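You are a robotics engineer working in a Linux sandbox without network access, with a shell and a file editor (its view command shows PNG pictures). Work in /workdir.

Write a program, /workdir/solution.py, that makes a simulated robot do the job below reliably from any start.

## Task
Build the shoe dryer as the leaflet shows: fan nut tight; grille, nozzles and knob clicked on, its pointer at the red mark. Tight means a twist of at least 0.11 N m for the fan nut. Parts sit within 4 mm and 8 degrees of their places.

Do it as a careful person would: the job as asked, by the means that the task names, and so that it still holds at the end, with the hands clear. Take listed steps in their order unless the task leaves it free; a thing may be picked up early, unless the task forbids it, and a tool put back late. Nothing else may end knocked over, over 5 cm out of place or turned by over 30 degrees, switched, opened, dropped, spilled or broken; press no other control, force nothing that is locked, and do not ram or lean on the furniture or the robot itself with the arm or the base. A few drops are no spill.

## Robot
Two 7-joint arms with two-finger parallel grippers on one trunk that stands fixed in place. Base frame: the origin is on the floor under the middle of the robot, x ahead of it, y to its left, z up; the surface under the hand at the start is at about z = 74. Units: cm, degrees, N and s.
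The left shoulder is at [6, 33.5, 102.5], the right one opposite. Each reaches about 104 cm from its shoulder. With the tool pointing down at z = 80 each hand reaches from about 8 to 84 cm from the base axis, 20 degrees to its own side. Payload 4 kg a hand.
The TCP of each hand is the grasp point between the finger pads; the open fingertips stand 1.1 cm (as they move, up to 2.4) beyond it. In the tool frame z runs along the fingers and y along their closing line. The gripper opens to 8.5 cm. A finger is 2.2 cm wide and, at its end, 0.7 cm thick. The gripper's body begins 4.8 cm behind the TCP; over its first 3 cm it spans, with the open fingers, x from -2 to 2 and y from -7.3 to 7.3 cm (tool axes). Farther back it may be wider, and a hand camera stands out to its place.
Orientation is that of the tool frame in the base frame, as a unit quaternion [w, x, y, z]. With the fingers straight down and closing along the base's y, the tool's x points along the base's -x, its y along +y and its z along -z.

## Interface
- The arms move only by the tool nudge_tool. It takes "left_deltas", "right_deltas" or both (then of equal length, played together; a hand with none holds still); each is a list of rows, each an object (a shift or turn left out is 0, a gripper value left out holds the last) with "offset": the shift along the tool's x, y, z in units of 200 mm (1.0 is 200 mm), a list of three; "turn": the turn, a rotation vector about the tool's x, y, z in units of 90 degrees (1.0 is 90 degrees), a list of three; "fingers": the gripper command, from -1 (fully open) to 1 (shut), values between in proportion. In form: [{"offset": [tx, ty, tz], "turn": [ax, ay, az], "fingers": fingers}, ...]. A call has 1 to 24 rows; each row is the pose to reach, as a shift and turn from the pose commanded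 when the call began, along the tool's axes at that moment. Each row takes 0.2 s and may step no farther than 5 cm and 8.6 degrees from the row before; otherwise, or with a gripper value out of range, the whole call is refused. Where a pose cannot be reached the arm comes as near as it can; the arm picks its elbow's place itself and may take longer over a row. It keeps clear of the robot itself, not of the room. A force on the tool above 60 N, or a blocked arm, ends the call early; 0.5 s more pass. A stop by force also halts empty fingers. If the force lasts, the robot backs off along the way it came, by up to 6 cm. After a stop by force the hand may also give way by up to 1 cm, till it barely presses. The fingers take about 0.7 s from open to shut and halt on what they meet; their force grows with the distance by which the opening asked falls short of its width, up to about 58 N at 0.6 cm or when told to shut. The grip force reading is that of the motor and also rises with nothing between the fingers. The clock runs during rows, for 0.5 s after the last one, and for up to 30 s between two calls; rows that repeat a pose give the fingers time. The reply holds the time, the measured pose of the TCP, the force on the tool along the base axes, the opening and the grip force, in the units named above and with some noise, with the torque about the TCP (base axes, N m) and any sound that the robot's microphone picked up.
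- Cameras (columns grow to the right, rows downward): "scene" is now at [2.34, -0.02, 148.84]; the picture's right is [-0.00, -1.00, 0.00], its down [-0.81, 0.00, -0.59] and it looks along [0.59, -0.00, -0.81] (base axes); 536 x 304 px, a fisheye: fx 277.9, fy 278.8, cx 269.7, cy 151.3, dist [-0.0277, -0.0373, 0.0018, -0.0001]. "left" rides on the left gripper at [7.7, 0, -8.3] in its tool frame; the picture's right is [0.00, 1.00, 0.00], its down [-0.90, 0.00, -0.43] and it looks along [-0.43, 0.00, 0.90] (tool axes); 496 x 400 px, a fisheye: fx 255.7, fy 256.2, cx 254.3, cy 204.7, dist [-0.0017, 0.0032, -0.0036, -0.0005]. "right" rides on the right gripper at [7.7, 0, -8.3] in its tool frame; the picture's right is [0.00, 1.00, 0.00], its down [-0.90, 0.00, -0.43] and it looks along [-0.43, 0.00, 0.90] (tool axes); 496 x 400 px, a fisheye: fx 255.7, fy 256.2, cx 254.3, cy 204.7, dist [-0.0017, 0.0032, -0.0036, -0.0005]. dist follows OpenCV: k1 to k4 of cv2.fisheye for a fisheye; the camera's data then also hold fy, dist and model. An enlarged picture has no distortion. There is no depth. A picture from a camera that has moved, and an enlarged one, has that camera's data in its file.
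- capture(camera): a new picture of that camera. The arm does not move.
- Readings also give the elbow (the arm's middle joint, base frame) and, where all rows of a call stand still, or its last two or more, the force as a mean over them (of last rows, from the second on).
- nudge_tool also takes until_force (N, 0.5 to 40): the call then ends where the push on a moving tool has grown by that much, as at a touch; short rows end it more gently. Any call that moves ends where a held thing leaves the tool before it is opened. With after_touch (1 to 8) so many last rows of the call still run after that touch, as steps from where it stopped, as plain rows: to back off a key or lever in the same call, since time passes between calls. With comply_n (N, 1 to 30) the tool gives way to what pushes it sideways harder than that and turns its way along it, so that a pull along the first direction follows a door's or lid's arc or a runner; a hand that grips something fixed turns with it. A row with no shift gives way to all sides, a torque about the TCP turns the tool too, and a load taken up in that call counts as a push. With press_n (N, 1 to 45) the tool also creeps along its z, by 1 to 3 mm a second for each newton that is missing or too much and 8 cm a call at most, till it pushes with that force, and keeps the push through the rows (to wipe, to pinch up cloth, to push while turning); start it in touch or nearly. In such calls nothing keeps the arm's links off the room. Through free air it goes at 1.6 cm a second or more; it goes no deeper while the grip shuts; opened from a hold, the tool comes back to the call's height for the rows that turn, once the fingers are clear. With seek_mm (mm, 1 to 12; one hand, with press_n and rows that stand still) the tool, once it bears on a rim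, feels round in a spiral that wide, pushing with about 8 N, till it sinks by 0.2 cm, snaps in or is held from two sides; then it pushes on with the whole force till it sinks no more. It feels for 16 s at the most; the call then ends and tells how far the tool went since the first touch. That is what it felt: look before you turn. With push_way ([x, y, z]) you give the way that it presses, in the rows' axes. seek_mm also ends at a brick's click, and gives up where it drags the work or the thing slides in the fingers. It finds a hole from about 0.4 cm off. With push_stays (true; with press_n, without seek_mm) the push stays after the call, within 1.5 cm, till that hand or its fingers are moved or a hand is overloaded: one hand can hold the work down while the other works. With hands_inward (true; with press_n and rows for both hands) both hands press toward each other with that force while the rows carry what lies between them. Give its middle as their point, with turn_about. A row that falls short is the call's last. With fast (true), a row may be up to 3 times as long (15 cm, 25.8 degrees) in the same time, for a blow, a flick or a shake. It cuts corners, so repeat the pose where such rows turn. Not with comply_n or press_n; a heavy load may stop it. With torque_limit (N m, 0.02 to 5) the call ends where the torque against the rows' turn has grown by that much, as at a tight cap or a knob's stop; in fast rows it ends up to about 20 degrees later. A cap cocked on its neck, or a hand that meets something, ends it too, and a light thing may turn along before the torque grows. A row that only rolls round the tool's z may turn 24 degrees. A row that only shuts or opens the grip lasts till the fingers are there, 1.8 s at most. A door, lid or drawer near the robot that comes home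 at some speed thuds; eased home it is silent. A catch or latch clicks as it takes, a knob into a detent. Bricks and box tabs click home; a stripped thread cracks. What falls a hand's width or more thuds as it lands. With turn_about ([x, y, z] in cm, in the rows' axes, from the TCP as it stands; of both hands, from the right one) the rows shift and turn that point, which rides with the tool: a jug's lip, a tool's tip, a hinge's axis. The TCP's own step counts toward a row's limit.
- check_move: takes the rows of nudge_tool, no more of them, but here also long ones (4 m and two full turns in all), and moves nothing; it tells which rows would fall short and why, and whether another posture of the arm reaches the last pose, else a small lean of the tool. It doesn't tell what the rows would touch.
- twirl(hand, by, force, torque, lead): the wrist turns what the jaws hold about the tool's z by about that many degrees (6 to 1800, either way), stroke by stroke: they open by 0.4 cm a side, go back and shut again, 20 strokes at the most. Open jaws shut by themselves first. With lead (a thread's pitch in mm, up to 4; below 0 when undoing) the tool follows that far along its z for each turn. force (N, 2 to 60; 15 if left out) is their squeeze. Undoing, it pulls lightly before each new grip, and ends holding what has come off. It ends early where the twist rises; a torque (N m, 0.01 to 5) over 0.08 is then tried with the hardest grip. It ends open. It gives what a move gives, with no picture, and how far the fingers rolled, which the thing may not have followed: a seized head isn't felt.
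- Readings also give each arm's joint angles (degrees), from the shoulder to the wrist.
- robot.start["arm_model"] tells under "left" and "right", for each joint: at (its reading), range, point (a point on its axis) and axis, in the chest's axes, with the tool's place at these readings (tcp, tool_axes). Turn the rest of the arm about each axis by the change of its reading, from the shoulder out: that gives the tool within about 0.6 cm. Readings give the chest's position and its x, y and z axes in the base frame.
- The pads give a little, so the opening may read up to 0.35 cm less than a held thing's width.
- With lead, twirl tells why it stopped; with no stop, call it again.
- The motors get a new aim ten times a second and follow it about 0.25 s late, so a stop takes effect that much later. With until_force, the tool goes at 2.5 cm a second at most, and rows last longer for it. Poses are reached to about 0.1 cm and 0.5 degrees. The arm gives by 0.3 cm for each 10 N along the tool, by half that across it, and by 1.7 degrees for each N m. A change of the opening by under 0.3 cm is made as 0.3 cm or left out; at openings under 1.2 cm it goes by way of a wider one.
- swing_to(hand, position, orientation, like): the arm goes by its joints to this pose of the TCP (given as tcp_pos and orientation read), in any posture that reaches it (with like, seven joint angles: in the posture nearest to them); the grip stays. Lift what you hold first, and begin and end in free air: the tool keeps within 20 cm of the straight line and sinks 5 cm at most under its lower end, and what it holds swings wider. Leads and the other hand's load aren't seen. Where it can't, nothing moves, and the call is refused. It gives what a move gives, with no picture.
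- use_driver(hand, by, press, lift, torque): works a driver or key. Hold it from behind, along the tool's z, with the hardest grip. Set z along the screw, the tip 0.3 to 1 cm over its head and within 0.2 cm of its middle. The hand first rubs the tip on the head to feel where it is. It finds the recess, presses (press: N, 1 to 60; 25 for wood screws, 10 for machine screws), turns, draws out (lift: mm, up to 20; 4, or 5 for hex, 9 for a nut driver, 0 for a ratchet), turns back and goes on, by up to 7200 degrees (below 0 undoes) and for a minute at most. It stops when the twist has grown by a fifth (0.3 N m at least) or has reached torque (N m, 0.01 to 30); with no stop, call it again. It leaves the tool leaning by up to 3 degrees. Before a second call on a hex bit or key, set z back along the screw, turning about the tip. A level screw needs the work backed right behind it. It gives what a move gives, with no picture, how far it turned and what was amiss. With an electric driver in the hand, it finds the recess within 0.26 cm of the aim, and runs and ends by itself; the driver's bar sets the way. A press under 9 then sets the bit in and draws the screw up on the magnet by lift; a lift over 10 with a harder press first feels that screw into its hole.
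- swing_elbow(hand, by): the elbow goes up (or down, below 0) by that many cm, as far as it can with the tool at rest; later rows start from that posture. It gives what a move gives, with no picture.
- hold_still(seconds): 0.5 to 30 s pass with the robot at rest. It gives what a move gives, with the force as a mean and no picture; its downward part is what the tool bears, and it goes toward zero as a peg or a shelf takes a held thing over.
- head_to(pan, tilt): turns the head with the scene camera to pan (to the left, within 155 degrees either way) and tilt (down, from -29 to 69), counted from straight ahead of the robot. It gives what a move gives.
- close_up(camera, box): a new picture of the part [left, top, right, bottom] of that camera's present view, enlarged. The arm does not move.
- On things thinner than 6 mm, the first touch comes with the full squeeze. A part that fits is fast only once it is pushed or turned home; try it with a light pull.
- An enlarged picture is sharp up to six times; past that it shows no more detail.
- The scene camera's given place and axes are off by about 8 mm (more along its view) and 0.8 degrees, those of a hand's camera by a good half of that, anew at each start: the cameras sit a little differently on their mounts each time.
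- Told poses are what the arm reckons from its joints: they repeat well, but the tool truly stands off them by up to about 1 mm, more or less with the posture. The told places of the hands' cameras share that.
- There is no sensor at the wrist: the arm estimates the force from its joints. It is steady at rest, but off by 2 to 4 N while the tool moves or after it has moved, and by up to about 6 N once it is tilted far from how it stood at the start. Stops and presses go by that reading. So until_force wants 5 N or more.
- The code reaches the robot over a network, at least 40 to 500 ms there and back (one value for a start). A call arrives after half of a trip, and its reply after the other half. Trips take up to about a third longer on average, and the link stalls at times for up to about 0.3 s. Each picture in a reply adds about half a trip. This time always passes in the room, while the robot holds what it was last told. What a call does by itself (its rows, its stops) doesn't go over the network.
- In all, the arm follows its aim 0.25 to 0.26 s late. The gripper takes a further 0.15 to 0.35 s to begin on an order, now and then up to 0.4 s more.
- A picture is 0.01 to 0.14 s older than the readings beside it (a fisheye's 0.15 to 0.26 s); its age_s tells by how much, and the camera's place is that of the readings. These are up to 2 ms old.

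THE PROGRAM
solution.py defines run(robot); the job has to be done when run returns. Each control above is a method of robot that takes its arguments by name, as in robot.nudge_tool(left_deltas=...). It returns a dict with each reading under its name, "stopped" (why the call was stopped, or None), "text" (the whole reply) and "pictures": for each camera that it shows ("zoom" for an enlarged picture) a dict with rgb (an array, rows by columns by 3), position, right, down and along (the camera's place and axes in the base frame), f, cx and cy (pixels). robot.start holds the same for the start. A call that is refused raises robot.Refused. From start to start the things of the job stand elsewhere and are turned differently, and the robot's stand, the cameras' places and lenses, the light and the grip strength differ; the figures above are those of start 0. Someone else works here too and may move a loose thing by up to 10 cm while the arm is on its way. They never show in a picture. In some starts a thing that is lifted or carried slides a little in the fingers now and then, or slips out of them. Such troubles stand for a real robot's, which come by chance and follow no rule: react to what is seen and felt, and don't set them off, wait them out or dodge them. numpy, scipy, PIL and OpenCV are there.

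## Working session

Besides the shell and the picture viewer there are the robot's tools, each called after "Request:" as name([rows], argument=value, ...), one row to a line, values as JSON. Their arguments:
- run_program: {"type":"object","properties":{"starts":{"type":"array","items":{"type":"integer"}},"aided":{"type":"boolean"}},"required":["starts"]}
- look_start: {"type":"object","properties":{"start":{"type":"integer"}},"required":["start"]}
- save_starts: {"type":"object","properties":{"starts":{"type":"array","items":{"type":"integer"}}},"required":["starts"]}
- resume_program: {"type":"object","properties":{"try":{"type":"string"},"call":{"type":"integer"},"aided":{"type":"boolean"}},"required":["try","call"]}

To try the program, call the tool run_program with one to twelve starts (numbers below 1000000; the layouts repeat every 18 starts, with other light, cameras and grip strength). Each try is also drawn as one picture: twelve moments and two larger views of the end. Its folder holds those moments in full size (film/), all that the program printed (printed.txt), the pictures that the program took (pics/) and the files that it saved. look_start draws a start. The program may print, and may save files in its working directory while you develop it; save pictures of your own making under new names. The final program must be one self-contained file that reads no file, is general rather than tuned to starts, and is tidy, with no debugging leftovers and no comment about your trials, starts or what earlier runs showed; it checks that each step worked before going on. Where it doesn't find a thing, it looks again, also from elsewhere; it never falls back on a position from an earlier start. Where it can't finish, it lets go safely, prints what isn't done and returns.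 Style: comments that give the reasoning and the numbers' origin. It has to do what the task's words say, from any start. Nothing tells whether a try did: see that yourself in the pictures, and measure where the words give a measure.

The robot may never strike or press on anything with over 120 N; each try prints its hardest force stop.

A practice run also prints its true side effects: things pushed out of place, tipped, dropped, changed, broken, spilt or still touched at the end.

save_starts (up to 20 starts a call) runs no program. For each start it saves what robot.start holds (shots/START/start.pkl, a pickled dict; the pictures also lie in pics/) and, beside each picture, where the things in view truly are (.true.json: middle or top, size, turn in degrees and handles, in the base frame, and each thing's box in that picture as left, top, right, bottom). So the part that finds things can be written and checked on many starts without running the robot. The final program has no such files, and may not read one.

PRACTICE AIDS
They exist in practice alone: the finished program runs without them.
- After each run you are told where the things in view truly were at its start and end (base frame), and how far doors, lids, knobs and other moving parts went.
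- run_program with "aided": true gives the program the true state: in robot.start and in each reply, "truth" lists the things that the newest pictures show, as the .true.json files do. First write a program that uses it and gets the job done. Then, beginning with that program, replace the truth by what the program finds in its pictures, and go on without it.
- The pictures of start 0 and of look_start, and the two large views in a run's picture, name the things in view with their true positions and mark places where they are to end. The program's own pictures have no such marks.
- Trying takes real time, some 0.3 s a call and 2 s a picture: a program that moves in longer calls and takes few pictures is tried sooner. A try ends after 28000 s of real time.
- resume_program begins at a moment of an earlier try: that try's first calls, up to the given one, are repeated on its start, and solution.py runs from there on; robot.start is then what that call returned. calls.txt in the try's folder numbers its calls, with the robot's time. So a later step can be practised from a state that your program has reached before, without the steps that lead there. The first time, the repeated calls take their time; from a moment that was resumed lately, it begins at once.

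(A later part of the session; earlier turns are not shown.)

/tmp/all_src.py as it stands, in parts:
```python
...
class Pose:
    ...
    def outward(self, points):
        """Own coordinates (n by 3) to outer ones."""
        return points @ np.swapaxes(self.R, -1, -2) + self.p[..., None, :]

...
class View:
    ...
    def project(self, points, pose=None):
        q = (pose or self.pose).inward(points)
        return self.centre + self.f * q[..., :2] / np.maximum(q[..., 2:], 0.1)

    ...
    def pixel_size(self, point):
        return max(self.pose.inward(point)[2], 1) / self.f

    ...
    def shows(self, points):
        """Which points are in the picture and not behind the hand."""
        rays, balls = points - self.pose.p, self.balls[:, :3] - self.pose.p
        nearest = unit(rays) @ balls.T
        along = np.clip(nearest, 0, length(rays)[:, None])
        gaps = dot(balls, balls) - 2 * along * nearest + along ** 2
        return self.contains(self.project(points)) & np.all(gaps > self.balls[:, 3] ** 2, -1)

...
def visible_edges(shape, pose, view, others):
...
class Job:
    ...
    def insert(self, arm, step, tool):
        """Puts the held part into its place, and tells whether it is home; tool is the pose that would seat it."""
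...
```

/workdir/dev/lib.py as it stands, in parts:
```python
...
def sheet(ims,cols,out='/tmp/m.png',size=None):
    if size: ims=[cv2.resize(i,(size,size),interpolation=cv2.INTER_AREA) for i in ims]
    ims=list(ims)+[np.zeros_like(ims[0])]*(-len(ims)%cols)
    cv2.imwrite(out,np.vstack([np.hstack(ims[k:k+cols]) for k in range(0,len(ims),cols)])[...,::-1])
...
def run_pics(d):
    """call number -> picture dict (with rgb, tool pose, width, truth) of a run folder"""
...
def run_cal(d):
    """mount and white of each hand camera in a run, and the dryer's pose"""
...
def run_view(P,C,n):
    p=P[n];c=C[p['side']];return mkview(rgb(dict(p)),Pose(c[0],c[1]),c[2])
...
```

Request:
run_program(starts=[0,1,2,3,4,6,7,8,10,11,14,16], aided=true)

```text
start 0: the simulator could not run this start; take another

start 1: the simulator could not run this start; take another

start 2: the program ran to its end; ended at 2503 s after 842 calls; force stops 0; side effects: none; picture: runs/018_start2/film.png
truly, at the start (base frame, cm): fan wheel middle [55.9, -19.5, 76.3], turned 153.0 degrees; dust filter middle [44.5, -21.0, 75.9], turned -90.0 degrees; scent cartridge middle [27.1, -16.9, 77.4], turned 139.0 degrees; lint strainer middle [37.5, 24.0, 75.6], turned -90.0 degrees; long air pipe middle [57.5, 45.0, 81.9], turned -90.0 degrees; lint strainer middle [37.5, 31.0, 75.6], turned -90.0 degrees; long air pipe middle [57.5, 31.0, 81.9], turned -90.0 degrees; lint strainer middle [37.5, 38.0, 75.6], turned -90.0 degrees; short air pipe middle [57.5, 24.0, 79.4], turned -90.0 degrees; lint strainer middle [37.5, 45.0, 75.6], turned -90.0 degrees; short air pipe middle [57.5, 38.0, 79.4], turned -90.0 degrees; fan nut middle [37.7, -32.1, 75.5], turned 24.0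 degrees; fan grille middle [55.5, -34.5, 76.7], turned -90.0 degrees; timer knob middle [33.2, -39.8, 75.9], turned 26.0 degrees; blue shoe nozzle middle [47.0, 24.0, 78.0], turned -90.0 degrees; blue shoe nozzle middle [47.0, 39.0, 78.0], turned -90.0 degrees
truly, at the end (base frame, cm): fan wheel middle [55.9, -19.5, 76.3], turned 153.0 degrees; dust filter middle [44.5, -21.0, 75.9], turned -90.0 degrees; scent cartridge middle [58.7, 2.9, 80.6], turned -90.0 degrees; lint strainer middle [51.4, 3.5, 77.8], turned -62.0 degrees; long air pipe middle [57.5, 45.0, 81.9], turned -90.0 degrees; lint strainer middle [57.5, -7.8, 78.6], turned -120.0 degrees; long air pipe middle [57.5, 31.0, 81.9], turned -90.0 degrees; lint strainer middle [57.6, 13.8, 78.6], turned -135.0 degrees; short air pipe middle [57.5, 24.0, 79.4], turned -90.0 degrees; lint strainer middle [39.4, 38.9, 75.6], turned -87.0 degrees; short air pipe middle [57.5, 38.0, 79.4], turned -90.0 degrees; fan nut middle [37.7, -32.1, 75.5], turned 24.0 degrees; fan grille middle [55.5, -34.5, 76.7], turned -90.0 degrees; timer knob middle [36.5, -16.0, 76.4], turned -126.0 degrees; blue shoe nozzle middle [47.0, 24.0, 78.0], turned -90.0 degrees; blue shoe nozzle middle [47.0, 39.0, 78.0], turned -90.0 degrees
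Trouble: injected drop.
Trouble: no knob is to be seen.
Trouble: no knob is to be seen.
Trouble: no knob is to be seen.
Trouble: no knob is to be seen.
Trouble: no knob is to be seen.
Trouble: no knob is to be seen.
Trouble: injected drop.
Trouble: injected drop.
Trouble: injected drop.
Trouble: the strainer has slid too deep between the fingers.
Trouble: the fingers did not get the strainer.
f,rows,**o)
  File "solution.py", line 847, in nudge
    reply = self.call("nudge_tool", **{f"{self.side}_deltas": rows}, **options)
  File "solution.py", line 769, in call
    reply = getattr(self.robot, control)(**arguments)
  File "solution.py", line 1650, in f
    if _S['clock']>_CAP: raise RuntimeError('time cap')
                         ^^^^^^^^^^^^^^^^^^^^^^^^^^^^^^
RuntimeError: time cap

start 3: the program ran to its end; ended at 2529 s after 879 calls; force stops 0; side effects: none; picture: runs/018_start3/film.png
truly, at the start (base frame, cm): fan wheel middle [68.7, -15.5, 76.3], turned -179.0 degrees; dust filter middle [54.5, -16.0, 75.9], turned -90.0 degrees; scent cartridge middle [42.2, -13.0, 77.4], turned 142.0 degrees; lint strainer middle [47.5, 29.0, 75.6], turned -90.0 degrees; long air pipe middle [67.5, 50.0, 81.9], turned -90.0 degrees; lint strainer middle [47.5, 36.0, 75.6], turned -90.0 degrees; long air pipe middle [67.5, 36.0, 81.9], turned -90.0 degrees; lint strainer middle [47.5, 43.0, 75.6], turned -90.0 degrees; short air pipe middle [67.5, 29.0, 79.4], turned -90.0 degrees; lint strainer middle [47.5, 50.0, 75.6], turned -90.0 degrees; short air pipe middle [67.5, 43.0, 79.4], turned -90.0 degrees; fan nut middle [57.2, -25.7, 75.5], turned -116.0 degrees; fan grille middle [65.5, -29.5, 76.7], turned -90.0 degrees; timer knob middle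 [48.7, -33.0, 75.9], turned 151.0 degrees; blue shoe nozzle middle [57.0, 29.0, 78.0], turned -90.0 degrees; blue shoe nozzle middle [57.0, 44.0, 78.0], turned -90.0 degrees
truly, at the end (base frame, cm): fan wheel middle [59.1, 8.0, 78.2], turned 161.0 degrees; dust filter middle [55.8, -8.2, 79.1], turned -64.0 degrees; scent cartridge middle [42.2, -13.0, 77.4], turned 142.0 degrees; lint strainer middle [47.5, 29.0, 75.6], turned -90.0 degrees; long air pipe middle [67.5, 50.0, 81.9], turned -90.0 degrees; lint strainer middle [47.5, 36.0, 75.6], turned -90.0 degrees; long air pipe middle [67.5, 36.0, 81.9], turned -90.0 degrees; lint strainer middle [47.5, 43.0, 75.6], turned -90.0 degrees; short air pipe middle [67.5, 29.0, 79.4], turned -90.0 degrees; lint strainer middle [47.5, 50.0, 75.6], turned -90.0 degrees; short air pipe middle [67.5, 43.0, 79.4], turned -90.0 degrees; fan nut middle [59.0, 8.0, 80.3], turned -85.0 degrees; fan grille middle [65.5, -29.5, 76.7], turned -90.0 degrees; timer knob middle [50.7, -16.7, 76.4], turned 12.0 degrees; blue shoe nozzle middle [57.0, 29.0, 78.0], turned -90.0 degrees; blue shoe nozzle middle [57.0, 44.0, 78.0], turned -90.0 degrees
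Trouble: injected drop.
Trouble: injected drop.
Trouble: injected drop.
Trouble: injected drop.
Trouble: injected drop.
Trouble: no filter can be gripped.
Trouble: no filter can be gripped.
Trouble: no filter can be gripped.
Trouble: no filter can be gripped.
Trouble: no filter can be gripped.
Trouble: no filter can be gripped.
Trouble: injected drop.
Trouble: no knob is to be seen.
Trouble: no knob is to be seen.
Trouble: no knob is to be seen.
Trouble: no knob is to be seen.
Trouble: no knob is to be seen.
rs": 1 - opening / 4.25}] * 2})
           ~~~~~~~~~^^^^^^^^^^^^^^^^^^^^^^^^^^^^^^^^^^^^^^^^^^^^^^^^^^^^^^^^^^^^^^^^^^^^^^^^^^^^^^^^
  File "solution.py", line 769, in call
    reply = getattr(self.robot, control)(**arguments)
  File "solution.py", line 1650, in f
    if _S['clock']>_CAP: raise RuntimeError('time cap')
                         ^^^^^^^^^^^^^^^^^^^^^^^^^^^^^^
RuntimeError: time cap

start 4: the program ran to its end; ended at 1026 s after 345 calls; force stops 0; side effects: none; picture: runs/018_start4/film.png
truly, at the start (base frame, cm): fan wheel middle [66.5, -25.5, 76.3], turned -90.0 degrees; dust filter middle [54.5, -26.0, 75.9], turned -90.0 degrees; scent cartridge middle [41.7, -28.0, 77.4], turned 66.0 degrees; lint strainer middle [47.5, 19.0, 75.6], turned -90.0 degrees; long air pipe middle [67.5, 40.0, 81.9], turned -90.0 degrees; lint strainer middle [47.5, 26.0, 75.6], turned -90.0 degrees; long air pipe middle [67.5, 26.0, 81.9], turned -90.0 degrees; lint strainer middle [47.5, 33.0, 75.6], turned -90.0 degrees; short air pipe middle [67.5, 19.0, 79.4], turned -90.0 degrees; lint strainer middle [47.4, 41.3, 75.6], turned -45.0 degrees; short air pipe middle [67.5, 33.0, 79.4], turned -90.0 degrees; fan nut middle [43.1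, -36.6, 75.5], turned -138.0 degrees; fan grille middle [64.1, -42.8, 76.7], turned 10.0 degrees; timer knob middle [48.5, -40.8, 75.9], turned 106.0 degrees; blue shoe nozzle middle [57.0, 19.0, 78.0], turned -90.0 degrees; blue shoe nozzle middle [57.0, 34.0, 78.0], turned -90.0 degrees
truly, at the end (base frame, cm): fan wheel middle [59.0, -2.0, 78.2], turned -77.0 degrees; dust filter middle [54.5, -26.0, 75.9], turned -90.0 degrees; scent cartridge middle [41.7, -28.0, 77.4], turned 66.0 degrees; lint strainer middle [47.5, 19.0, 75.6], turned -90.0 degrees; long air pipe middle [67.5, 40.0, 81.9], turned -90.0 degrees; lint strainer middle [47.5, 26.0, 75.6], turned -90.0 degrees; long air pipe middle [67.5, 26.0, 81.9], turned -90.0 degrees; lint strainer middle [47.5, 33.0, 75.6], turned -90.0 degrees; short air pipe middle [67.5, 19.0, 79.4], turned -90.0 degrees; lint strainer middle [47.4, 41.3, 75.6], turned -45.0 degrees; short air pipe middle [67.5, 33.0, 79.4], turned -90.0 degrees; fan nut middle [58.9, -2.0, 80.2], turned -78.0 degrees; fan grille middle [64.1, -42.8, 76.7], turned 10.0 degrees; timer knob middle [48.5, -40.8, 75.9], turned 106.0 degrees; blue shoe nozzle middle [57.0, 19.0, 78.0], turned -90.0 degrees; blue shoe nozzle middle [57.0, 34.0, 78.0], turned -90.0 degrees
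Trouble: injected drop.
Trouble: injected drop.
Trouble: injected drop.
Trouble: the nut does not come tight.
Trouble: the right arm was held up.
Trouble: the right arm was held up.
Trouble: the right arm was held up.
Trouble: the right arm was held up.
Trouble: the right arm was held up.
Trouble: the right arm was held up.
Trouble: the right arm was held up.
Trouble: the right arm was held up.
Trouble: the right arm was held up.
Trouble: the right arm was held up.
Trouble: the right arm was held up.
Trouble: the right arm was held up.
Trouble: the right arm was held up.
Trouble: the right arm was held up.
Trouble: the right arm was held up.
Trouble: the right arm was held up.
Trouble: the right arm was held up.
Trouble: the right arm was held up.
Trouble: the right arm was held up.
Trouble: the right arm was held up.
Trouble: the right arm was held up.
Trouble: the right arm was held up.
Trouble: the right arm was held up.
Trouble: the right arm was held up.
Trouble: the right arm was held up.
Trouble: the right arm was held up.
Trouble: the right arm was held up.
Trouble: the right arm was held up.
Trouble: the right arm was held up.
Trouble: the right arm was held up.
Trouble: the right arm was held up.
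Trouble: the right arm was held up.
Trouble: the right arm was held up.
Trouble: the right arm was held up.
Trouble: the right arm was held up.
Trouble: the right arm was held up.
Trouble: the right arm was held up.
Trouble: the right arm was held up.
Trouble: the right arm was held up.
Trouble: the right arm was held up.
Trouble: the right arm was held up.
Trouble: the right arm was held up.
Not fitted: fan nut, filter, grille, knob, cartridge, strainer, strainer, strainer, strainer, long pipe, long pipe, short pipe, short pipe, blue nozzle, blue nozzle, orange nozzle, orange nozzle.

start 6: the simulator could not run this start; take another

start 7: the program ran to its end; ended at 2501 s after 818 calls; force stops 0; side effects: none; picture: runs/018_start7/film.png
truly, at the start (base frame, cm): fan wheel middle [58.2, -35.8, 76.3], turned -34.0 degrees; dust filter middle [34.1, -44.4, 75.9], turned -78.0 degrees; scent cartridge middle [33.3, -32.1, 77.4], turned 82.0 degrees; lint strainer middle [42.5, 9.0, 75.6], turned -90.0 degrees; long air pipe middle [62.5, 30.0, 81.9], turned -90.0 degrees; lint strainer middle [42.5, 16.0, 75.6], turned -90.0 degrees; long air pipe middle [62.5, 16.0, 81.9], turned -90.0 degrees; lint strainer middle [42.5, 23.0, 75.6], turned -90.0 degrees; short air pipe middle [62.5, 9.0, 79.4], turned -90.0 degrees; lint strainer middle [42.5, 30.0, 75.6], turned -90.0 degrees; short air pipe middle [62.5, 23.0, 79.4], turned -90.0 degrees; fan nut middle [47.0, -33.7, 75.5], turned -144.0 degrees; fan grille middle [60.5, -49.5, 76.7], turned -90.0 degrees; timer knob middle [42.9, -51.9, 75.9], turned 39.0 degrees; blue shoe nozzle middle [52.0, 9.0, 78.0], turned -90.0 degrees; blue shoe nozzle middle [52.0, 24.0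, 78.0], turned -90.0 degrees
truly, at the end (base frame, cm): fan wheel middle [54.1, -12.0, 78.2], turned 96.0 degrees; dust filter middle [44.9, -29.7, 78.6], turned -28.0 degrees; scent cartridge middle [32.9, -32.0, 77.4], turned 93.0 degrees; lint strainer middle [42.5, 9.0, 75.6], turned -90.0 degrees; long air pipe middle [62.5, 30.0, 81.9], turned -90.0 degrees; lint strainer middle [42.5, 16.0, 75.6], turned -90.0 degrees; long air pipe middle [62.5, 16.0, 81.9], turned -90.0 degrees; lint strainer middle [42.5, 23.0, 75.6], turned -90.0 degrees; short air pipe middle [62.5, 9.0, 79.4], turned -90.0 degrees; lint strainer middle [42.5, 30.0, 75.6], turned -90.0 degrees; short air pipe middle [62.5, 23.0, 79.4], turned -90.0 degrees; fan nut middle [54.0, -12.0, 80.3], turned -40.0 degrees; fan grille middle [60.5, -49.5, 76.7], turned -90.0 degrees; timer knob middle [39.1, -30.7, 76.4], turned 18.0 degrees; blue shoe nozzle middle [52.0, 9.0, 78.0], turned -90.0 degrees; blue shoe nozzle middle [52.0, 24.0, 78.0], turned -90.0 degrees
Trouble: injected drop.
Trouble: injected drop.
Trouble: injected drop.
Trouble: injected drop.
Trouble: injected drop.
Trouble: no filter can be gripped.
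Trouble: no filter can be gripped.
Trouble: no filter can be gripped.
Trouble: no filter can be gripped.
Trouble: no filter can be gripped.
Trouble: no filter can be gripped.
Trouble: injected drop.
Trouble: injected drop.
Trouble: no knob is to be seen.
Trouble: no knob is to be seen.
Trouble: no knob is to be seen.
f,rows,**o)
  File "solution.py", line 847, in nudge
    reply = self.call("nudge_tool", **{f"{self.side}_deltas": rows}, **options)
  File "solution.py", line 769, in call
    reply = getattr(self.robot, control)(**arguments)
  File "solution.py", line 1650, in f
    if _S['clock']>_CAP: raise RuntimeError('time cap')
                         ^^^^^^^^^^^^^^^^^^^^^^^^^^^^^^
RuntimeError: time cap

start 8: the program ran to its end; ended at 2516 s after 498 calls; force stops 0; side effects: none; picture: runs/018_start8/film.png
truly, at the start (base frame, cm): fan wheel middle [61.5, -30.5, 76.3], turned -90.0 degrees; dust filter middle [34.8, -42.7, 75.9], turned 50.0 degrees; scent cartridge middle [46.1, -36.7, 77.4], turned 54.0 degrees; lint strainer middle [42.5, 14.0, 75.6], turned -90.0 degrees; long air pipe middle [65.9, 35.2, 81.9], turned 43.0 degrees; lint strainer middle [42.5, 21.0, 75.6], turned -90.0 degrees; long air pipe middle [62.5, 21.0, 81.9], turned -90.0 degrees; lint strainer middle [42.5, 28.0, 75.6], turned -90.0 degrees; short air pipe middle [62.5, 14.0, 79.4], turned -90.0 degrees; lint strainer middle [42.5, 35.0, 75.6], turned -90.0 degrees; short air pipe middle [62.5, 28.0, 79.4], turned -90.0 degrees; fan nut middle [50.9, -30.1, 75.5], turned 170.0 degrees; fan grille middle [60.5, -44.5, 76.7], turned -90.0 degrees; timer knob middle [49.5, -45.7, 75.9], turned -83.0 degrees; blue shoe nozzle middle [52.0, 14.0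, 78.0], turned -90.0 degrees; blue shoe nozzle middle [52.0, 29.0, 78.0], turned -90.0 degrees
truly, at the end (base frame, cm): fan wheel middle [54.1, -7.0, 78.2], turned 78.0 degrees; dust filter middle [34.8, -42.7, 75.9], turned 50.0 degrees; scent cartridge middle [46.1, -36.7, 77.4], turned 54.0 degrees; lint strainer middle [42.5, 14.0, 75.6], turned -90.0 degrees; long air pipe middle [65.9, 35.2, 81.9], turned 43.0 degrees; lint strainer middle [42.5, 21.0, 75.6], turned -90.0 degrees; long air pipe middle [62.5, 21.0, 81.9], turned -90.0 degrees; lint strainer middle [42.5, 28.0, 75.6], turned -90.0 degrees; short air pipe middle [62.5, 14.0, 79.4], turned -90.0 degrees; lint strainer middle [42.5, 35.0, 75.6], turned -90.0 degrees; short air pipe middle [62.5, 28.0, 79.4], turned -90.0 degrees; fan nut middle [54.2, -6.9, 80.2], turned 105.0 degrees; fan grille middle [60.5, -44.5, 76.7], turned -90.0 degrees; timer knob middle [49.5, -45.7, 75.9], turned -83.0 degrees; blue shoe nozzle middle [52.0, 14.0, 78.0], turned -90.0 degrees; blue shoe nozzle middle [52.0, 29.0, 78.0], turned -90.0 degrees
Trouble: injected drop.
Trouble: injected drop.
Trouble: injected drop.
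Trouble: injected drop.
Trouble: the fingers did not get the fan nut.
Trouble: the nut does not come tight.
Trouble: the nut does not come tight.
Trouble: no fan nut is to be seen.
Trouble: the nut does not come tight.
Trouble: no fan nut is to be seen.
orque=0.15, lead=1.25)["text"]
                          ~~~~~~~~^^^^^^^^^^^^^^^^^^^^^^^^^^^^^^^^^^^^^^^^^^^^^^^^^^^^^^^^^^^^^^^^^^^
  File "solution.py", line 769, in call
    reply = getattr(self.robot, control)(**arguments)
  File "solution.py", line 1650, in f
    if _S['clock']>_CAP: raise RuntimeError('time cap')
                         ^^^^^^^^^^^^^^^^^^^^^^^^^^^^^^
RuntimeError: time cap

start 10: the simulator could not run this start; take another

start 11: the program ran to its end; ended at 2501 s after 816 calls; force stops 0; side effects: none; picture: runs/018_start11/film.png
truly, at the start (base frame, cm): fan wheel middle [57.2, -29.2, 76.3], turned -116.0 degrees; dust filter middle [42.7, -47.3, 75.9], turned -95.0 degrees; scent cartridge middle [46.0, -40.0, 77.4], turned 1.0 degrees; lint strainer middle [47.5, 14.0, 75.6], turned -90.0 degrees; long air pipe middle [67.5, 35.0, 81.9], turned -90.0 degrees; lint strainer middle [47.5, 21.0, 75.6], turned -90.0 degrees; long air pipe middle [67.5, 21.0, 81.9], turned -90.0 degrees; lint strainer middle [47.5, 28.0, 75.6], turned -90.0 degrees; short air pipe middle [67.5, 14.0, 79.4], turned -90.0 degrees; lint strainer middle [47.5, 35.0, 75.6], turned -90.0 degrees; short air pipe middle [67.5, 28.0, 79.4], turned -90.0 degrees; fan nut middle [42.7, -33.0, 75.5], turned -168.0 degrees; fan grille middle [66.6, -41.8, 76.7], turned -172.0 degrees; timer knob middle [52.8, -39.3, 75.9], turned 133.0 degrees; blue shoe nozzle middle [57.0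, 14.0, 78.0], turned -90.0 degrees; blue shoe nozzle middle [57.0, 29.0, 78.0], turned -90.0 degrees
truly, at the end (base frame, cm): fan wheel middle [57.2, -29.2, 76.3], turned -115.0 degrees; dust filter middle [42.7, -47.3, 75.9], turned -95.0 degrees; scent cartridge middle [68.7, -6.9, 80.4], turned -90.0 degrees; lint strainer middle [67.6, -17.8, 78.6], turned -165.0 degrees; long air pipe middle [67.5, 35.0, 81.9], turned -90.0 degrees; lint strainer middle [59.7, -4.9, 77.4], turned 72.0 degrees; long air pipe middle [67.5, 21.0, 81.9], turned -90.0 degrees; lint strainer middle [67.5, 3.8, 78.6], turned 14.0 degrees; short air pipe middle [67.5, 14.0, 79.4], turned -90.0 degrees; lint strainer middle [47.5, 35.0, 75.6], turned -90.0 degrees; short air pipe middle [67.5, 28.0, 79.4], turned -90.0 degrees; fan nut middle [42.7, -33.0, 75.5], turned -168.0 degrees; fan grille middle [66.6, -41.8, 76.7], turned -172.0 degrees; timer knob middle [43.4, -30.5, 75.9], turned 38.0 degrees; blue shoe nozzle middle [57.0, 14.0, 78.0], turned -90.0 degrees; blue shoe nozzle middle [57.0, 29.0, 78.0], turned -90.0 degrees
Trouble: injected drop.
Trouble: injected drop.
Trouble: no knob is to be seen.
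Trouble: no knob is to be seen.
Trouble: no knob is to be seen.
Trouble: no knob is to be seen.
Trouble: no knob is to be seen.
Trouble: no knob is to be seen.
Trouble: injected drop.
Trouble: injected drop.
Trouble: injected drop.
Trouble: the fingers did not get the strainer.
Trouble: injected drop.
Trouble: the strainer is not where it was seen.
f,rows,**o)
  File "solution.py", line 847, in nudge
    reply = self.call("nudge_tool", **{f"{self.side}_deltas": rows}, **options)
  File "solution.py", line 769, in call
    reply = getattr(self.robot, control)(**arguments)
  File "solution.py", line 1650, in f
    if _S['clock']>_CAP: raise RuntimeError('time cap')
                         ^^^^^^^^^^^^^^^^^^^^^^^^^^^^^^
RuntimeError: time cap

start 14: the simulator could not run this start; take another

start 16: the program ran to its end; ended at 2502 s after 944 calls; force stops 0; side effects: none; picture: runs/018_start16/film.png
truly, at the start (base frame, cm): fan wheel middle [61.5, -35.5, 76.3], turned -90.0 degrees; dust filter middle [47.9, -39.6, 75.9], turned 77.0 degrees; scent cartridge middle [34.9, -37.8, 77.4], turned -122.0 degrees; lint strainer middle [42.5, 9.0, 75.6], turned -90.0 degrees; long air pipe middle [62.5, 30.0, 81.9], turned -90.0 degrees; lint strainer middle [42.5, 16.0, 75.6], turned -90.0 degrees; long air pipe middle [62.5, 16.0, 81.9], turned -90.0 degrees; lint strainer middle [42.5, 23.0, 75.6], turned -90.0 degrees; short air pipe middle [62.5, 9.0, 79.4], turned -90.0 degrees; lint strainer middle [38.1, 31.1, 75.6], turned -113.0 degrees; short air pipe middle [62.5, 23.0, 79.4], turned -90.0 degrees; fan nut middle [34.4, -46.8, 75.5], turned -45.0 degrees; fan grille middle [60.5, -49.5, 76.7], turned -90.0 degrees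; timer knob middle [47.4, -56.4, 75.9], turned -116.0 degrees; blue shoe nozzle middle [52.0, 9.0, 78.0], turned -90.0 degrees; blue shoe nozzle middle [52.0, 24.0, 78.0], turned -90.0 degrees
truly, at the end (base frame, cm): fan wheel middle [63.7, -30.3, 76.3], turned -90.0 degrees; dust filter middle [47.9, -39.6, 75.9], turned 77.0 degrees; scent cartridge middle [63.7, -11.9, 80.4], turned 90.0 degrees; lint strainer middle [62.6, -22.8, 78.6], turned -135.0 degrees; long air pipe middle [62.5, 30.0, 81.9], turned -90.0 degrees; lint strainer middle [45.6, -22.8, 78.6], turned 36.0 degrees; long air pipe middle [62.5, 16.0, 81.9], turned -90.0 degrees; lint strainer middle [58.0, 10.9, 76.5], turned -133.0 degrees; short air pipe middle [62.5, 9.0, 79.4], turned -90.0 degrees; lint strainer middle [62.6, -1.2, 78.6], turned -137.0 degrees; short air pipe middle [62.5, 23.0, 79.4], turned -90.0 degrees; fan nut middle [34.4, -46.8, 75.5], turned -45.0 degrees; fan grille middle [60.5, -49.5, 76.7], turned -90.0 degrees; timer knob middle [47.7, -46.9, 76.4], turned -169.0 degrees; blue shoe nozzle middle [52.0, 9.0, 78.0], turned -90.0 degrees; blue shoe nozzle middle [52.0, 24.0, 78.0], turned -90.0 degrees
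Trouble: injected drop.
Trouble: injected drop.
Trouble: no knob is to be seen.
Trouble: no knob is to be seen.
Trouble: no knob is to be seen.
Trouble: no knob is to be seen.
Trouble: no knob is to be seen.
Trouble: no knob is to be seen.
Trouble: injected drop.
Trouble: the cartridge is not where it was seen.
Trouble: the fingers did not get the fan wheel.
Trouble: injected drop.
Trouble: injected drop.
Trouble: injected drop.
Trouble: no strainer is to be seen.
f,rows,**o)
  File "solution.py", line 847, in nudge
    reply = self.call("nudge_tool", **{f"{self.side}_deltas": rows}, **options)
  File "solution.py", line 769, in call
    reply = getattr(self.robot, control)(**arguments)
  File "solution.py", line 1650, in f
    if _S['clock']>_CAP: raise RuntimeError('time cap')
                         ^^^^^^^^^^^^^^^^^^^^^^^^^^^^^^
RuntimeError: time cap
```

```bash
cd /workdir; ls -d runs/018*; for r in runs/018_*; do echo == $r; [ -f $r/log.txt ] && grep -E "MENU|DROP|RESULT|end real" $r/log.txt | cut -c1-130; done
```

```text
runs/018_start0
runs/018_start1
runs/018_start10
runs/018_start11
runs/018_start14
runs/018_start16
runs/018_start2
runs/018_start3
runs/018_start4
runs/018_start6
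runs/018_start7
runs/018_start8
== runs/018_start0
[44 83s] MENU all small
[54 122s] DROP fan wheel ([64.3, -30.1, 76.3], 0, [74.9, 77.7]) easy
[64 139s] DROP fan wheel ([60.6, -14.2, 83.1], 23, [80.0, 86.3]) HARD
[154 316s] RESULT 0 fan wheel ok
[165 340s] DROP fan nut ([50.5, -18.3, 79.0], 90, [77.5, 80.5]) HARD
== runs/018_start1
[45 103s] MENU pipes on
[60 159s] RESULT 6 strainer ok
[74 189s] RESULT 7 strainer ok
[90 226s] RESULT 8 strainer ok
[104 256s] RESULT 9 strainer ok
[114 278s] DROP long pipe ([53.0, 32.3, 76.7], 88, [74.4, 79.0]) HARD
[165 411s] RESULT 10 long pipe ok
[175 433s] DROP short pipe ([52.2, 8.9, 84.9], 0, [80.4, 89.4]) HARD
[235 595s] RESULT 12 short pipe ok
[246 624s] DROP blue nozzle ([46.9, 15.6, 78.2], 61, [73.8, 82.6]) HARD
[356 929s] RESULT 14 blue nozzle ok
[366 953s] DROP orange nozzle None HARD
[474 1258s] RESULT 16 orange nozzle ok
[501 1325s] DROP long pipe ([52.4, 18.7, 76.7], 88, [73.6, 79.7]) HARD
== runs/018_start10
[44 84s] MENU pipes on
[59 133s] RESULT 6 strainer ok
[73 157s] RESULT 7 strainer ok
[89 187s] RESULT 8 strainer ok
[103 212s] RESULT 9 strainer ok
[113 232s] DROP long pipe ([72.6, 13.6, 76.3], 84, [72.8, 79.9]) HARD
[172 372s] RESULT 10 long pipe ok
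[182 390s] DROP short pipe ([55.9, 24.5, 78.5], 60, [73.9, 83.1]) HARD
[262 592s] RESULT 12 short pipe ok
[274 621s] DROP blue nozzle ([55.3, 5.2, 83.5], 0, [80.4, 86.6]) HARD
[345 784s] RESULT 14 blue nozzle ok
[356 807s] DROP orange nozzle None HARD
[426 972s] RESULT 16 orange nozzle ok
[452 1022s] DROP long pipe ([56.4, 6.9, 87.4], 0, [80.4, 94.4]) HARD
== runs/018_start11
[51 130s] MENU knob on
[62 155s] DROP knob ([52.4, -34.2, 75.9], 0, [74.9, 77.0]) easy
[72 177s] DROP knob ([43.4, -30.5, 75.9], 180, [74.9, 76.9]) HARD
[509 1608s] RESULT 4 knob FAILED
[555 1760s] DROP cartridge ([61.3, -17.2, 82.9], 0, [80.4, 85.4]) HARD
[631 1964s] RESULT 5 cartridge ok
[641 1983s] DROP strainer ([49.3, 11.0, 75.6], 0, [74.9, 76.4]) easy
[651 2003s] DROP strainer ([59.7, -4.9, 77.4], 172, [76.4, 78.3]) HARD
[699 2150s] RESULT 6 strainer ok
[752 2310s] DROP strainer None HARD
[809 2482s] RESULT 7 strainer ok
[816 2501s] end real 7037
== runs/018_start14
[44 92s] MENU pipes on
[59 144s] RESULT 6 strainer ok
[73 170s] RESULT 7 strainer ok
[89 203s] RESULT 8 strainer ok
[103 230s] RESULT 9 strainer ok
[113 250s] DROP long pipe ([71.3, 35.1, 75.8], 88, [73.4, 78.3]) HARD
[196 490s] RESULT 10 long pipe ok
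[206 513s] DROP short pipe ([58.0, 15.6, 76.7], 87, [74.0, 79.4]) HARD
[264 661s] RESULT 12 short pipe ok
[275 688s] DROP blue nozzle ([61.4, 26.2, 77.5], 90, [73.9, 81.0]) HARD
[340 827s] RESULT 14 blue nozzle ok
[350 849s] DROP orange nozzle None HARD
[423 1028s] RESULT 16 orange nozzle ok
[524 1291s] DROP long pipe ([82.5, 22.1, 75.8], 88, [73.5, 78.2]) HARD
== runs/018_start16
[44 84s] MENU knob on
[54 124s] DROP knob ([48.5, -55.3, 75.9], 0, [74.9, 77.0]) easy
[64 142s] DROP knob ([47.7, -46.9, 76.4], 84, [74.3, 78.4]) HARD
[415 1087s] RESULT 4 knob FAILED
[451 1186s] DROP cartridge ([56.4, -32.4, 77.4], 90, [74.9, 79.9]) HARD
[613 1625s] RESULT 5 cartridge ok
[623 1645s] DROP strainer ([54.0, -2.4, 81.1], 180, [80.4, 81.9]) HARD
[676 1785s] RESULT 6 strainer ok
[686 1804s] DROP strainer ([58.0, 10.9, 76.5], 90, [74.4, 78.6]) HARD
[772 2065s] RESULT 7 strainer ok
[820 2168s] DROP strainer None HARD
[910 2418s] RESULT 8 strainer ok
[944 2502s] end real 7140
== runs/018_start2
[45 99s] MENU knob on
[56 146s] DROP knob ([36.5, -16.0, 76.4], 90, [74.3, 78.5]) HARD
[439 1339s] RESULT 4 knob FAILED
[483 1471s] DROP cartridge ([46.4, -5.5, 82.9], 0, [80.4, 85.4]) HARD
[550 1628s] RESULT 5 cartridge ok
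[561 1657s] DROP strainer ([51.4, 3.3, 77.9], 149, [76.1, 79.6]) HARD
[625 1872s] RESULT 6 strainer ok
[636 1897s] DROP strainer ([39.9, 38.9, 76.4], 43, [74.5, 78.3]) HARD
[776 2307s] RESULT 7 strainer ok
[842 2503s] end real 6559
== runs/018_start3
[44 83s] MENU all small
[54 124s] DROP fan wheel ([62.4, -3.4, 82.6], 14, [80.2, 85.1]) HARD
[109 244s] RESULT 0 fan wheel ok
[120 267s] DROP fan nut ([58.0, -8.3, 75.5], 0, [74.9, 76.2]) easy
[131 290s] DROP fan nut ([58.3, -3.8, 81.0], 0, [80.4, 81.7]) HARD
[198 589s] RESULT 1 fan nut ok
[208 606s] DROP filter ([55.4, -10.9, 75.9], 0, [74.9, 76.9]) easy
[218 623s] DROP filter ([55.8, -8.2, 79.1], 66, [74.1, 84.2]) HARD
[433 1065s] RESULT 2 filter FAILED
[469 1135s] DROP knob ([50.7, -16.7, 76.4], 84, [74.3, 78.4]) HARD
[879 2529s] end real 6693
== runs/018_start4
[44 88s] MENU all small
[54 130s] DROP fan wheel ([62.3, -14.1, 82.6], 13, [80.2, 85.0]) HARD
[104 236s] RESULT 0 fan wheel ok
[114 256s] DROP fan nut ([49.8, -21.5, 75.5], 0, [74.9, 76.2]) easy
[124 276s] DROP fan nut ([55.0, -10.2, 81.0], 180, [80.4, 81.7]) HARD
[207 794s] RESULT 1 fan nut FAILED
[231 833s] RESULT 4 knob FAILED
[255 873s] RESULT 5 cartridge FAILED
[279 912s] RESULT 6 strainer FAILED
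[303 951s] RESULT 7 strainer FAILED
[325 988s] RESULT 8 strainer FAILED
[343 1022s] RESULT 9 strainer FAILED
[345 1026s] end real 1243
== runs/018_start6
[44 87s] MENU pipes on
[59 138s] RESULT 6 strainer ok
[73 163s] RESULT 7 strainer ok
[89 194s] RESULT 8 strainer ok
[103 219s] RESULT 9 strainer ok
[113 238s] DROP long pipe ([88.3, 20.3, 75.8], 88, [72.9, 78.8]) HARD
[180 409s] RESULT 10 long pipe ok
[190 428s] DROP short pipe ([56.0, 28.8, 79.4], 0, [74.9, 83.9]) easy
[200 447s] DROP short pipe ([50.6, 18.4, 76.8], 87, [73.9, 79.6]) HARD
[252 595s] RESULT 12 short pipe ok
[263 621s] DROP blue nozzle ([43.0, -0.4, 3.1], 150, [-1.4, 7.5]) HARD
== runs/018_start7
[51 135s] MENU all small
[62 162s] DROP fan wheel ([55.4, -19.8, 83.0], 21, [80.0, 86.0]) HARD
[121 325s] RESULT 0 fan wheel ok
[131 344s] DROP fan nut ([47.8, -30.8, 75.5], 0, [74.9, 76.2]) easy
[141 363s] DROP fan nut ([49.1, -31.2, 75.5], 0, [74.9, 76.2]) easy
[151 382s] DROP fan nut ([51.8, -20.8, 81.0], 0, [80.4, 81.7]) HARD
[224 710s] RESULT 1 fan nut ok
[234 731s] DROP filter ([44.4, -28.3, 79.1], 65, [73.3, 84.9]) HARD
[475 1344s] RESULT 2 filter FAILED
[518 1459s] DROP knob ([43.3, -37.2, 75.9], 0, [74.9, 77.0]) easy
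[528 1480s] DROP knob ([39.1, -30.7, 76.4], 90, [74.6, 78.1]) HARD
[818 2501s] end real 6995
== runs/018_start8
[51 137s] MENU all small
[62 164s] DROP fan wheel ([59.3, -24.1, 78.8], 58, [74.8, 82.9]) HARD
[139 370s] RESULT 0 fan wheel ok
[150 395s] DROP fan nut ([51.9, -22.7, 75.5], 0, [74.9, 76.2]) easy
[194 491s] DROP fan nut ([38.3, -16.1, 75.5], 0, [74.9, 76.2]) easy
[204 510s] DROP fan nut ([37.4, -14.5, 75.5], 180, [74.9, 76.2]) HARD
[498 2516s] end real 5667
```

```bash
cd /workdir; for s in 0 1 6 10 14; do echo == $s; ls -la --time-style=full-iso runs/018_start$s | awk 'NR>3{print $5,$7,$9}' | tr '\n' ';' | sed 's/\.[0-9]\{9\}//g'; echo; tail -3 runs/018_start$s/log.txt | cut -c1-200; tail -2 runs/018_start$s/calls.txt 2>/dev/null| cut -c1-150; tail -c 300 runs/018_start$s/printed.txt 2>/dev/null; done; ls -la --time-style=full-iso runs/018_start4/log.txt runs/018_start2/log.txt; df -h /workdir /tmp | cat; du -sh runs; free -m
```

```text
== 0
36864 08:58:47 .link;48797 08:58:58 log.txt;20480 08:58:47 pics;247 08:50:10 printed.txt;89853 07:52:54 solution.py;
[754 1811s]   fit identify fan nut score 0.22 shown 1.00 n 515 moved [-0.01, -0.44, -0.41] [-3.5, 0.0, -0.4] err[12.03, 57.65, -3.51] truetilt 90
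[754 1811s]   fit identify fan nut score 0.24 shown 1.00 n 611 moved [0.11, -0.42, -0.23] [5.0, -0.2, -0.4] err[14.15, 58.45, -2.34] truetilt 90
[754 1811s]  examined [62.4, 39.4, 75.5] score 0.25 tilt 82 err[11.96, 57.65, -3.51] truetilt 90
Trouble: injected drop.
Trouble: injected drop.
Trouble: injected drop.
Trouble: no fan nut is to be seen.
Trouble: no fan nut is to be seen.
Trouble: no fan nut is to be seen.
Trouble: no fan nut is to be seen.
Trouble: no fan nut is to be seen.
== 1
36864 08:57:47 .link;41654 08:57:48 log.txt;20480 08:57:47 pics;300 08:56:06 printed.txt;89853 07:53:24 solution.py;
[631 1738s]   fit identify long pipe score 0.21 shown 1.00 n 335 moved [-0.01, 0.06, -0.01] [0.2, 0.2, 0.0] err[5.08, -9.74, 11.78] truetilt 88
[631 1738s]   fit identify long pipe score 0.22 shown 1.00 n 345 moved [0.09, -0.02, -0.05] [-0.4, -0.1, -0.0] err[5.16, -9.75, 12.44] truetilt 88
[631 1738s]   inspect None
Trouble: injected drop.
Trouble: injected drop.
Trouble: injected drop.
Trouble: the blue nozzle is not where it was seen.
Trouble: injected drop.
Trouble: the orange nozzle is not where it was seen.
Trouble: injected drop.
Trouble: no long pipe can be gripped.
Trouble: no long pipe can be gripped.
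== 6
20480 09:33:00 .link;16489 09:33:00 log.txt;12288 08:57:24 pics;96 08:51:55 printed.txt;89853 07:53:24 solution.py;
[297 709s]   fit identify short pipe score 0.49 shown 1.00 n 740 moved [-0.38, 0.04, -0.01] [-1.7, -0.2, 4.3] err[-0.01, 0.1, 0.09] truetilt 87
[297 709s]  examined [50.6, 18.6, 76.8] score 0.71 tilt 86 err[-0.01, 0.07, 0.09] truetilt 87
[297 709s] survey: missing ['long pipe', 'blue nozzle'] dryer [48.97, -1.96, 80.43] 0.1 odd [('short pipe', [50.6, 18.6, 76.8], 86, 'err[-0.01, 0.07, 0.09] truetilt 87')]
Trouble: injected drop.
Trouble: injected drop.
Trouble: injected drop.
Trouble: injected drop.
== 10
36864 09:37:31 .link;34883 09:37:31 log.txt;12288 08:56:17 pics;157 09:37:31 printed.txt;89853 07:53:08 solution.py;
[532 1270s] survey: missing ['long pipe'] dryer [53.98, -7.0, 80.34] 0.01 odd [('short pipe', [57.7, 10.6, 76.7], 87, 'err[-0.06, 0.02, 0.01] truetilt 87')]
[532 1270s] == step 11 long pipe
[532 1270s] TROUBLE Trouble no long pipe is to be seen ['advance']
Trouble: injected drop.
Trouble: injected drop.
Trouble: injected drop.
Trouble: injected drop.
Trouble: injected drop.
Trouble: no long pipe is to be seen.
== 14
36864 09:24:33 .link;37434 09:24:33 log.txt;16384 08:52:04 pics;169 08:43:35 printed.txt;89853 07:52:54 solution.py;
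[577 1440s]  examined [34.3, 35.5, 77.5] score 0.69 tilt 90 
[577 1440s]  examine long pipe [15.2, 33.2, 81.9] tilt 0
[580 1451s] survey: missing ['long pipe'] dryer [49.06, -2.01, 80.42] 0.06 odd [('short pipe', [58.1, 15.6, 76.7], 86, 'err[0.08, 0.03, 0.04] truetilt 87'), ('blue nozzle', [61.4, 26.2, 77.5], 90, 'er
Trouble: injected drop.
Trouble: injected drop.
Trouble: injected drop.
Trouble: injected drop.
Trouble: the long pipe is not where it was seen.
Trouble: injected drop.
-rw-r--r-- 1 agent agent 50430 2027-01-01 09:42:13.851956709 +0000 runs/018_start2/log.txt
-rw-r--r-- 1 agent agent 14845 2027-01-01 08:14:07.167733725 +0000 runs/018_start4/log.txt
Filesystem      Size  Used Avail Use% Mounted on
/dev/vda        252G  4.3G   77G   6% /
/dev/vda        252G  4.3G   77G   6% /
2.8G	runs
               total        used        free      shared  buff/cache   available
Mem:            3984         294        3765          13          98        3690
Swap:              0           0           0
```

```bash
cd /workdir; cat >> dev/lib.py <<'E'
def crop(v,point,half,size=260,items=()):
    c=v.project(np.array([point],float))[0];h=half/v.pixel_size(np.array(point,float));sc=size/(2*h)
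    M=np.array([[sc,0,size/2-sc*c[0]],[0,sc,size/2-sc*c[1]]]);im=cv2.warpAffine(v.rgb,M,(size,size),flags=cv2.INTER_CUBIC)
    for shape,pose in items:
        for u in v.project(pose.outward(visible_edges(shape,pose,v,())[0])): cv2.circle(im,tuple((M@[*u,1]).astype(int).tolist()),1,(255,0,0),-1)
    return im
def views_of(d,a,b,point):
    P=run_pics(d);C=run_cal(d);V=[run_view(P,C,n) for n in P if a<=n<=b and P[n]['side']!='scene']
    return [v for v in V if v.shows(np.array([point],float))[0]]
E
cat > /tmp/a6.py <<'E'
import sys;sys.path.insert(0,'/workdir/dev')
from lib import *
ims=[]
for s,a,b,pt in ((4,160,160,(55,-10.2,81)),(4,172,175,(58.9,-2,80.3)),(3,150,172,(58.3,-3.8,81))):
    ims+=[crop(v,pt,2.2) for v in views_of(f'/workdir/runs/018_start{s}',a,b,pt)[-3:]]
ims=(ims+[ims[0]*0]*6)[:6]
for s,a,b,pt in ((11,73,96,(43.4,-30.5,75.9)),(16,65,88,(47.7,-46.9,76.4)),(2,57,80,(36.5,-16,76.4)),(3,470,495,(50.7,-16.7,76.4))):
    x=[crop(v,pt,4) for v in views_of(f'/workdir/runs/018_start{s}',a,b,pt)][:3];ims+=(x+[x[0]*0]*3)[:3]
sheet(ims,6)
E
python3 /tmp/a6.py; for s in 11 16 2 3 7; do grep -E "examined" runs/018_start$s/log.txt | awk -F'err' '{split($2,a,/[][,]/); if (a[2]^2+a[3]^2<4) print}' | grep dyaw | head -3 | cut -c1-150; done
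```

```text
[596 1880s]  examined [61.3, -17.2, 83.0] score 0.66 tilt 0 err[-0.01, 0.02, 0.09] truetilt 0 dyaw 0
[508 1339s]  examined [56.3, -32.4, 77.5] score 0.81 tilt 90 err[-0.07, -0.02, 0.11] truetilt 90 dyaw -79
[550 1493s]  examined [56.3, -32.4, 77.5] score 0.91 tilt 90 err[-0.07, -0.0, 0.07] truetilt 90 dyaw -127
[569 1554s]  examined [46.0, -53.0, 77.5] score 0.86 tilt 90 err[-0.12, 0.04, 0.14] truetilt 90 dyaw 27
[519 1572s]  examined [46.4, -5.6, 83.0] score 0.79 tilt 1 err[-0.03, -0.13, 0.07] truetilt 0 dyaw 0
```

View /tmp/m.png

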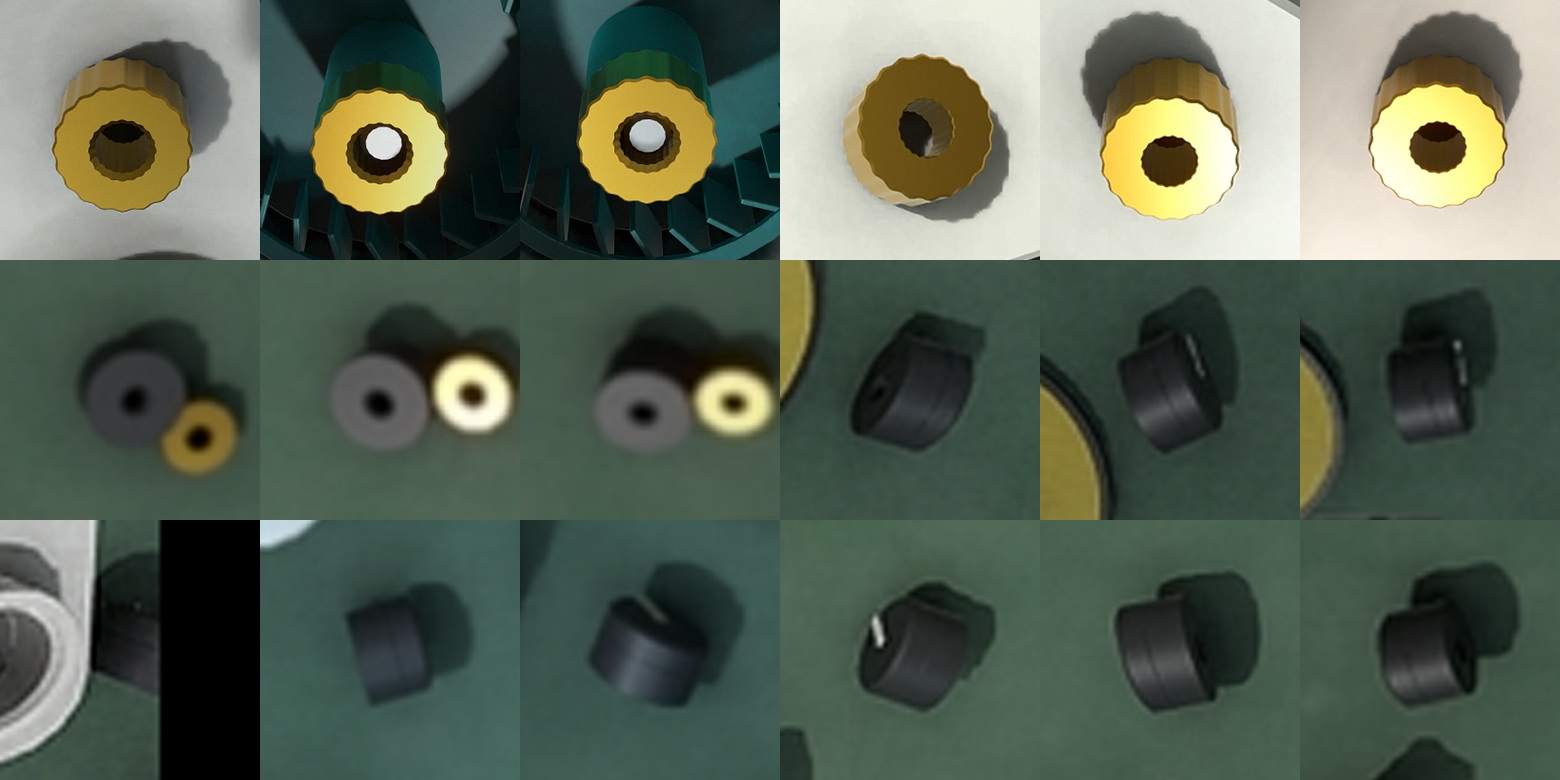

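```bash
cd /workdir; ls runs/018_start10/pics | head -5; ls runs/018_start10/pics | wc -l; cat runs/018_start10/pics/$(ls runs/018_start10/pics | grep zoom.json | sed -n 5p) | head -c 700; echo; ls runs/018_start10/.link | head -4; ls runs/018_start10/.link | wc -l; grep -E "^\[(45[2-9]|4[6-9][0-9]|5[0-9][0-9]) " runs/018_start10/log.txt | grep -v "fit " | cut -c1-170 | head -30
```

```text
000_left.json
000_left.png
000_right.json
000_right.png
000_scene.json
334
{"position": [65.86, 30.4, 115.38], "right": [-0.0522, -0.9986, -0.0007], "down": [-0.9017, 0.0468, 0.4298], "along": [-0.4292, 0.023, -0.9029], "f": 265.2, "cx": 248.4, "cy": 336.7, "age_s": 0.192}
answer0
answer1
answer10
answer100
1068
[452 1022s] DROP long pipe ([56.4, 6.9, 87.4], 0, [80.4, 94.4]) HARD
[471 1047s]  try_place
[474 1059s]   inspect None
[478 1068s]   pressed proud -0.94
[479 1068s]   inspect None
[479 1068s]  examine short pipe [57.7, 10.6, 76.7] tilt 87
[485 1104s]  examined [57.7, 10.6, 76.7] score 0.78 tilt 87 err[-0.08, 0.02, -0.04] truetilt 87
[485 1104s]  examine long pipe [56.4, 6.9, 87.4] tilt 0
[492 1123s]  examined [56.4, 6.9, 87.4] score 0.57 tilt 180 err[-0.0, 0.01, -0.03] truetilt 0
[492 1123s]  examine long pipe [62.9, 3.9, 86.6] tilt 172
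[499 1171s]  examined [61.0, 2.8, 85.5] score 0.24 tilt 156 err[4.59, -4.12, -1.89] truetilt 0
[499 1171s] survey: missing ['long pipe'] dryer [53.99, -6.99, 80.34] 0.05 odd [('short pipe', [57.7, 10.6, 76.7], 87, 'err[-0.08, 0.02, -0.04] truetilt 87')]
[518 1210s]  examine short pipe [57.7, 10.6, 76.7] tilt 87
[525 1252s]  examined [57.7, 10.6, 76.7] score 0.78 tilt 87 err[-0.06, 0.02, 0.01] truetilt 87
[525 1252s]  examine long pipe [56.4, 6.9, 87.4] tilt 0
[532 1270s]  examined [56.4, 6.9, 87.4] score 0.55 tilt 180 err[0.03, -0.02, 0.01] truetilt 0
[532 1270s] survey: missing ['long pipe'] dryer [53.98, -7.0, 80.34] 0.01 odd [('short pipe', [57.7, 10.6, 76.7], 87, 'err[-0.06, 0.02, 0.01] truetilt 87')]
[532 1270s] == step 11 long pipe
[532 1270s] TROUBLE Trouble no long pipe is to be seen ['advance']
```

```bash
cd /workdir; ls runs/018_start10/pics | grep png | tr '\n' ' ' | tail -c 700; echo; python3 - <<'E'
import sys;sys.path.insert(0,'/workdir/dev')
from lib import *
P=run_pics('/workdir/runs/018_start2');print([(n,os.path.basename(p['file'])) for n,p in list(P.items())[:40:6]])
E
grep -E "^\[(492) " runs/018_start10/log.txt | cut -c1-150
```

```text
_zoom.png 416_zoom.png 418_zoom.png 420_zoom.png 425_zoom.png 429_zoom.png 431_zoom.png 433_zoom.png 435_zoom.png 437_zoom.png 440_zoom.png 442_zoom.png 444_zoom.png 449_zoom.png 453_zoom.png 459_zoom.png 471_zoom.png 476_zoom.png 483_zoom.png 491_zoom.png 498_scene.png 501_zoom.png 503_zoom.png 505_zoom.png 507_zoom.png 511_zoom.png 513_zoom.png 515_zoom.png 517_zoom.png 520_zoom.png 525_zoom.png 528_zoom.png 530_zoom.png 532_zoom.png 534_zoom.png 536_zoom.png 539_zoom.png 541_zoom.png 544_zoom.png 547_zoom.png 550_zoom.png 552_zoom.png 554_zoom.png 556_zoom.png 560_zoom.png 562_zoom.png 564_zoom.png 566_zoom.png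 570_zoom.png 572_zoom.png 574_zoom.png 576_zoom.png 578_zoom.png 581_zoom.png 
[(6, '008_zoom.png'), (18, '023_zoom.png'), (31, '040_zoom.png'), (43, '055_zoom.png'), (67, '086_zoom.png'), (85, '107_zoom.png'), (102, '128_zoom.png')]
[492 1123s]   fit identify long pipe score 0.69 shown 1.00 n 427 moved [0.0, 0.04, -0.02] [0.2, 0.0, 0.0] err[-0.0, 0.02, -0.01] truetilt 0
[492 1123s]   fit identify long pipe score 0.68 shown 1.00 n 427 moved [0.02, 0.03, 0.18] [0.1, -0.2, 0.0] err[-0.0, 0.02, -0.01] truetilt 0
[492 1123s]   fit identify long pipe score 0.57 shown 1.00 n 734 moved [0.0, 0.0, -0.04] [0.1, -0.0, 0.0] err[-0.0, 0.01, -0.03] truetilt 0
[492 1123s]   fit identify long pipe score 0.57 shown 1.00 n 734 moved [-0.02, 0.02, 0.17] [-0.0, -0.2, 0.0] err[-0.0, 0.01, -0.03] truetilt 0
[492 1123s]  examined [56.4, 6.9, 87.4] score 0.57 tilt 180 err[-0.0, 0.01, -0.03] truetilt 0
[492 1123s]  examine long pipe [62.9, 3.9, 86.6] tilt 172
```

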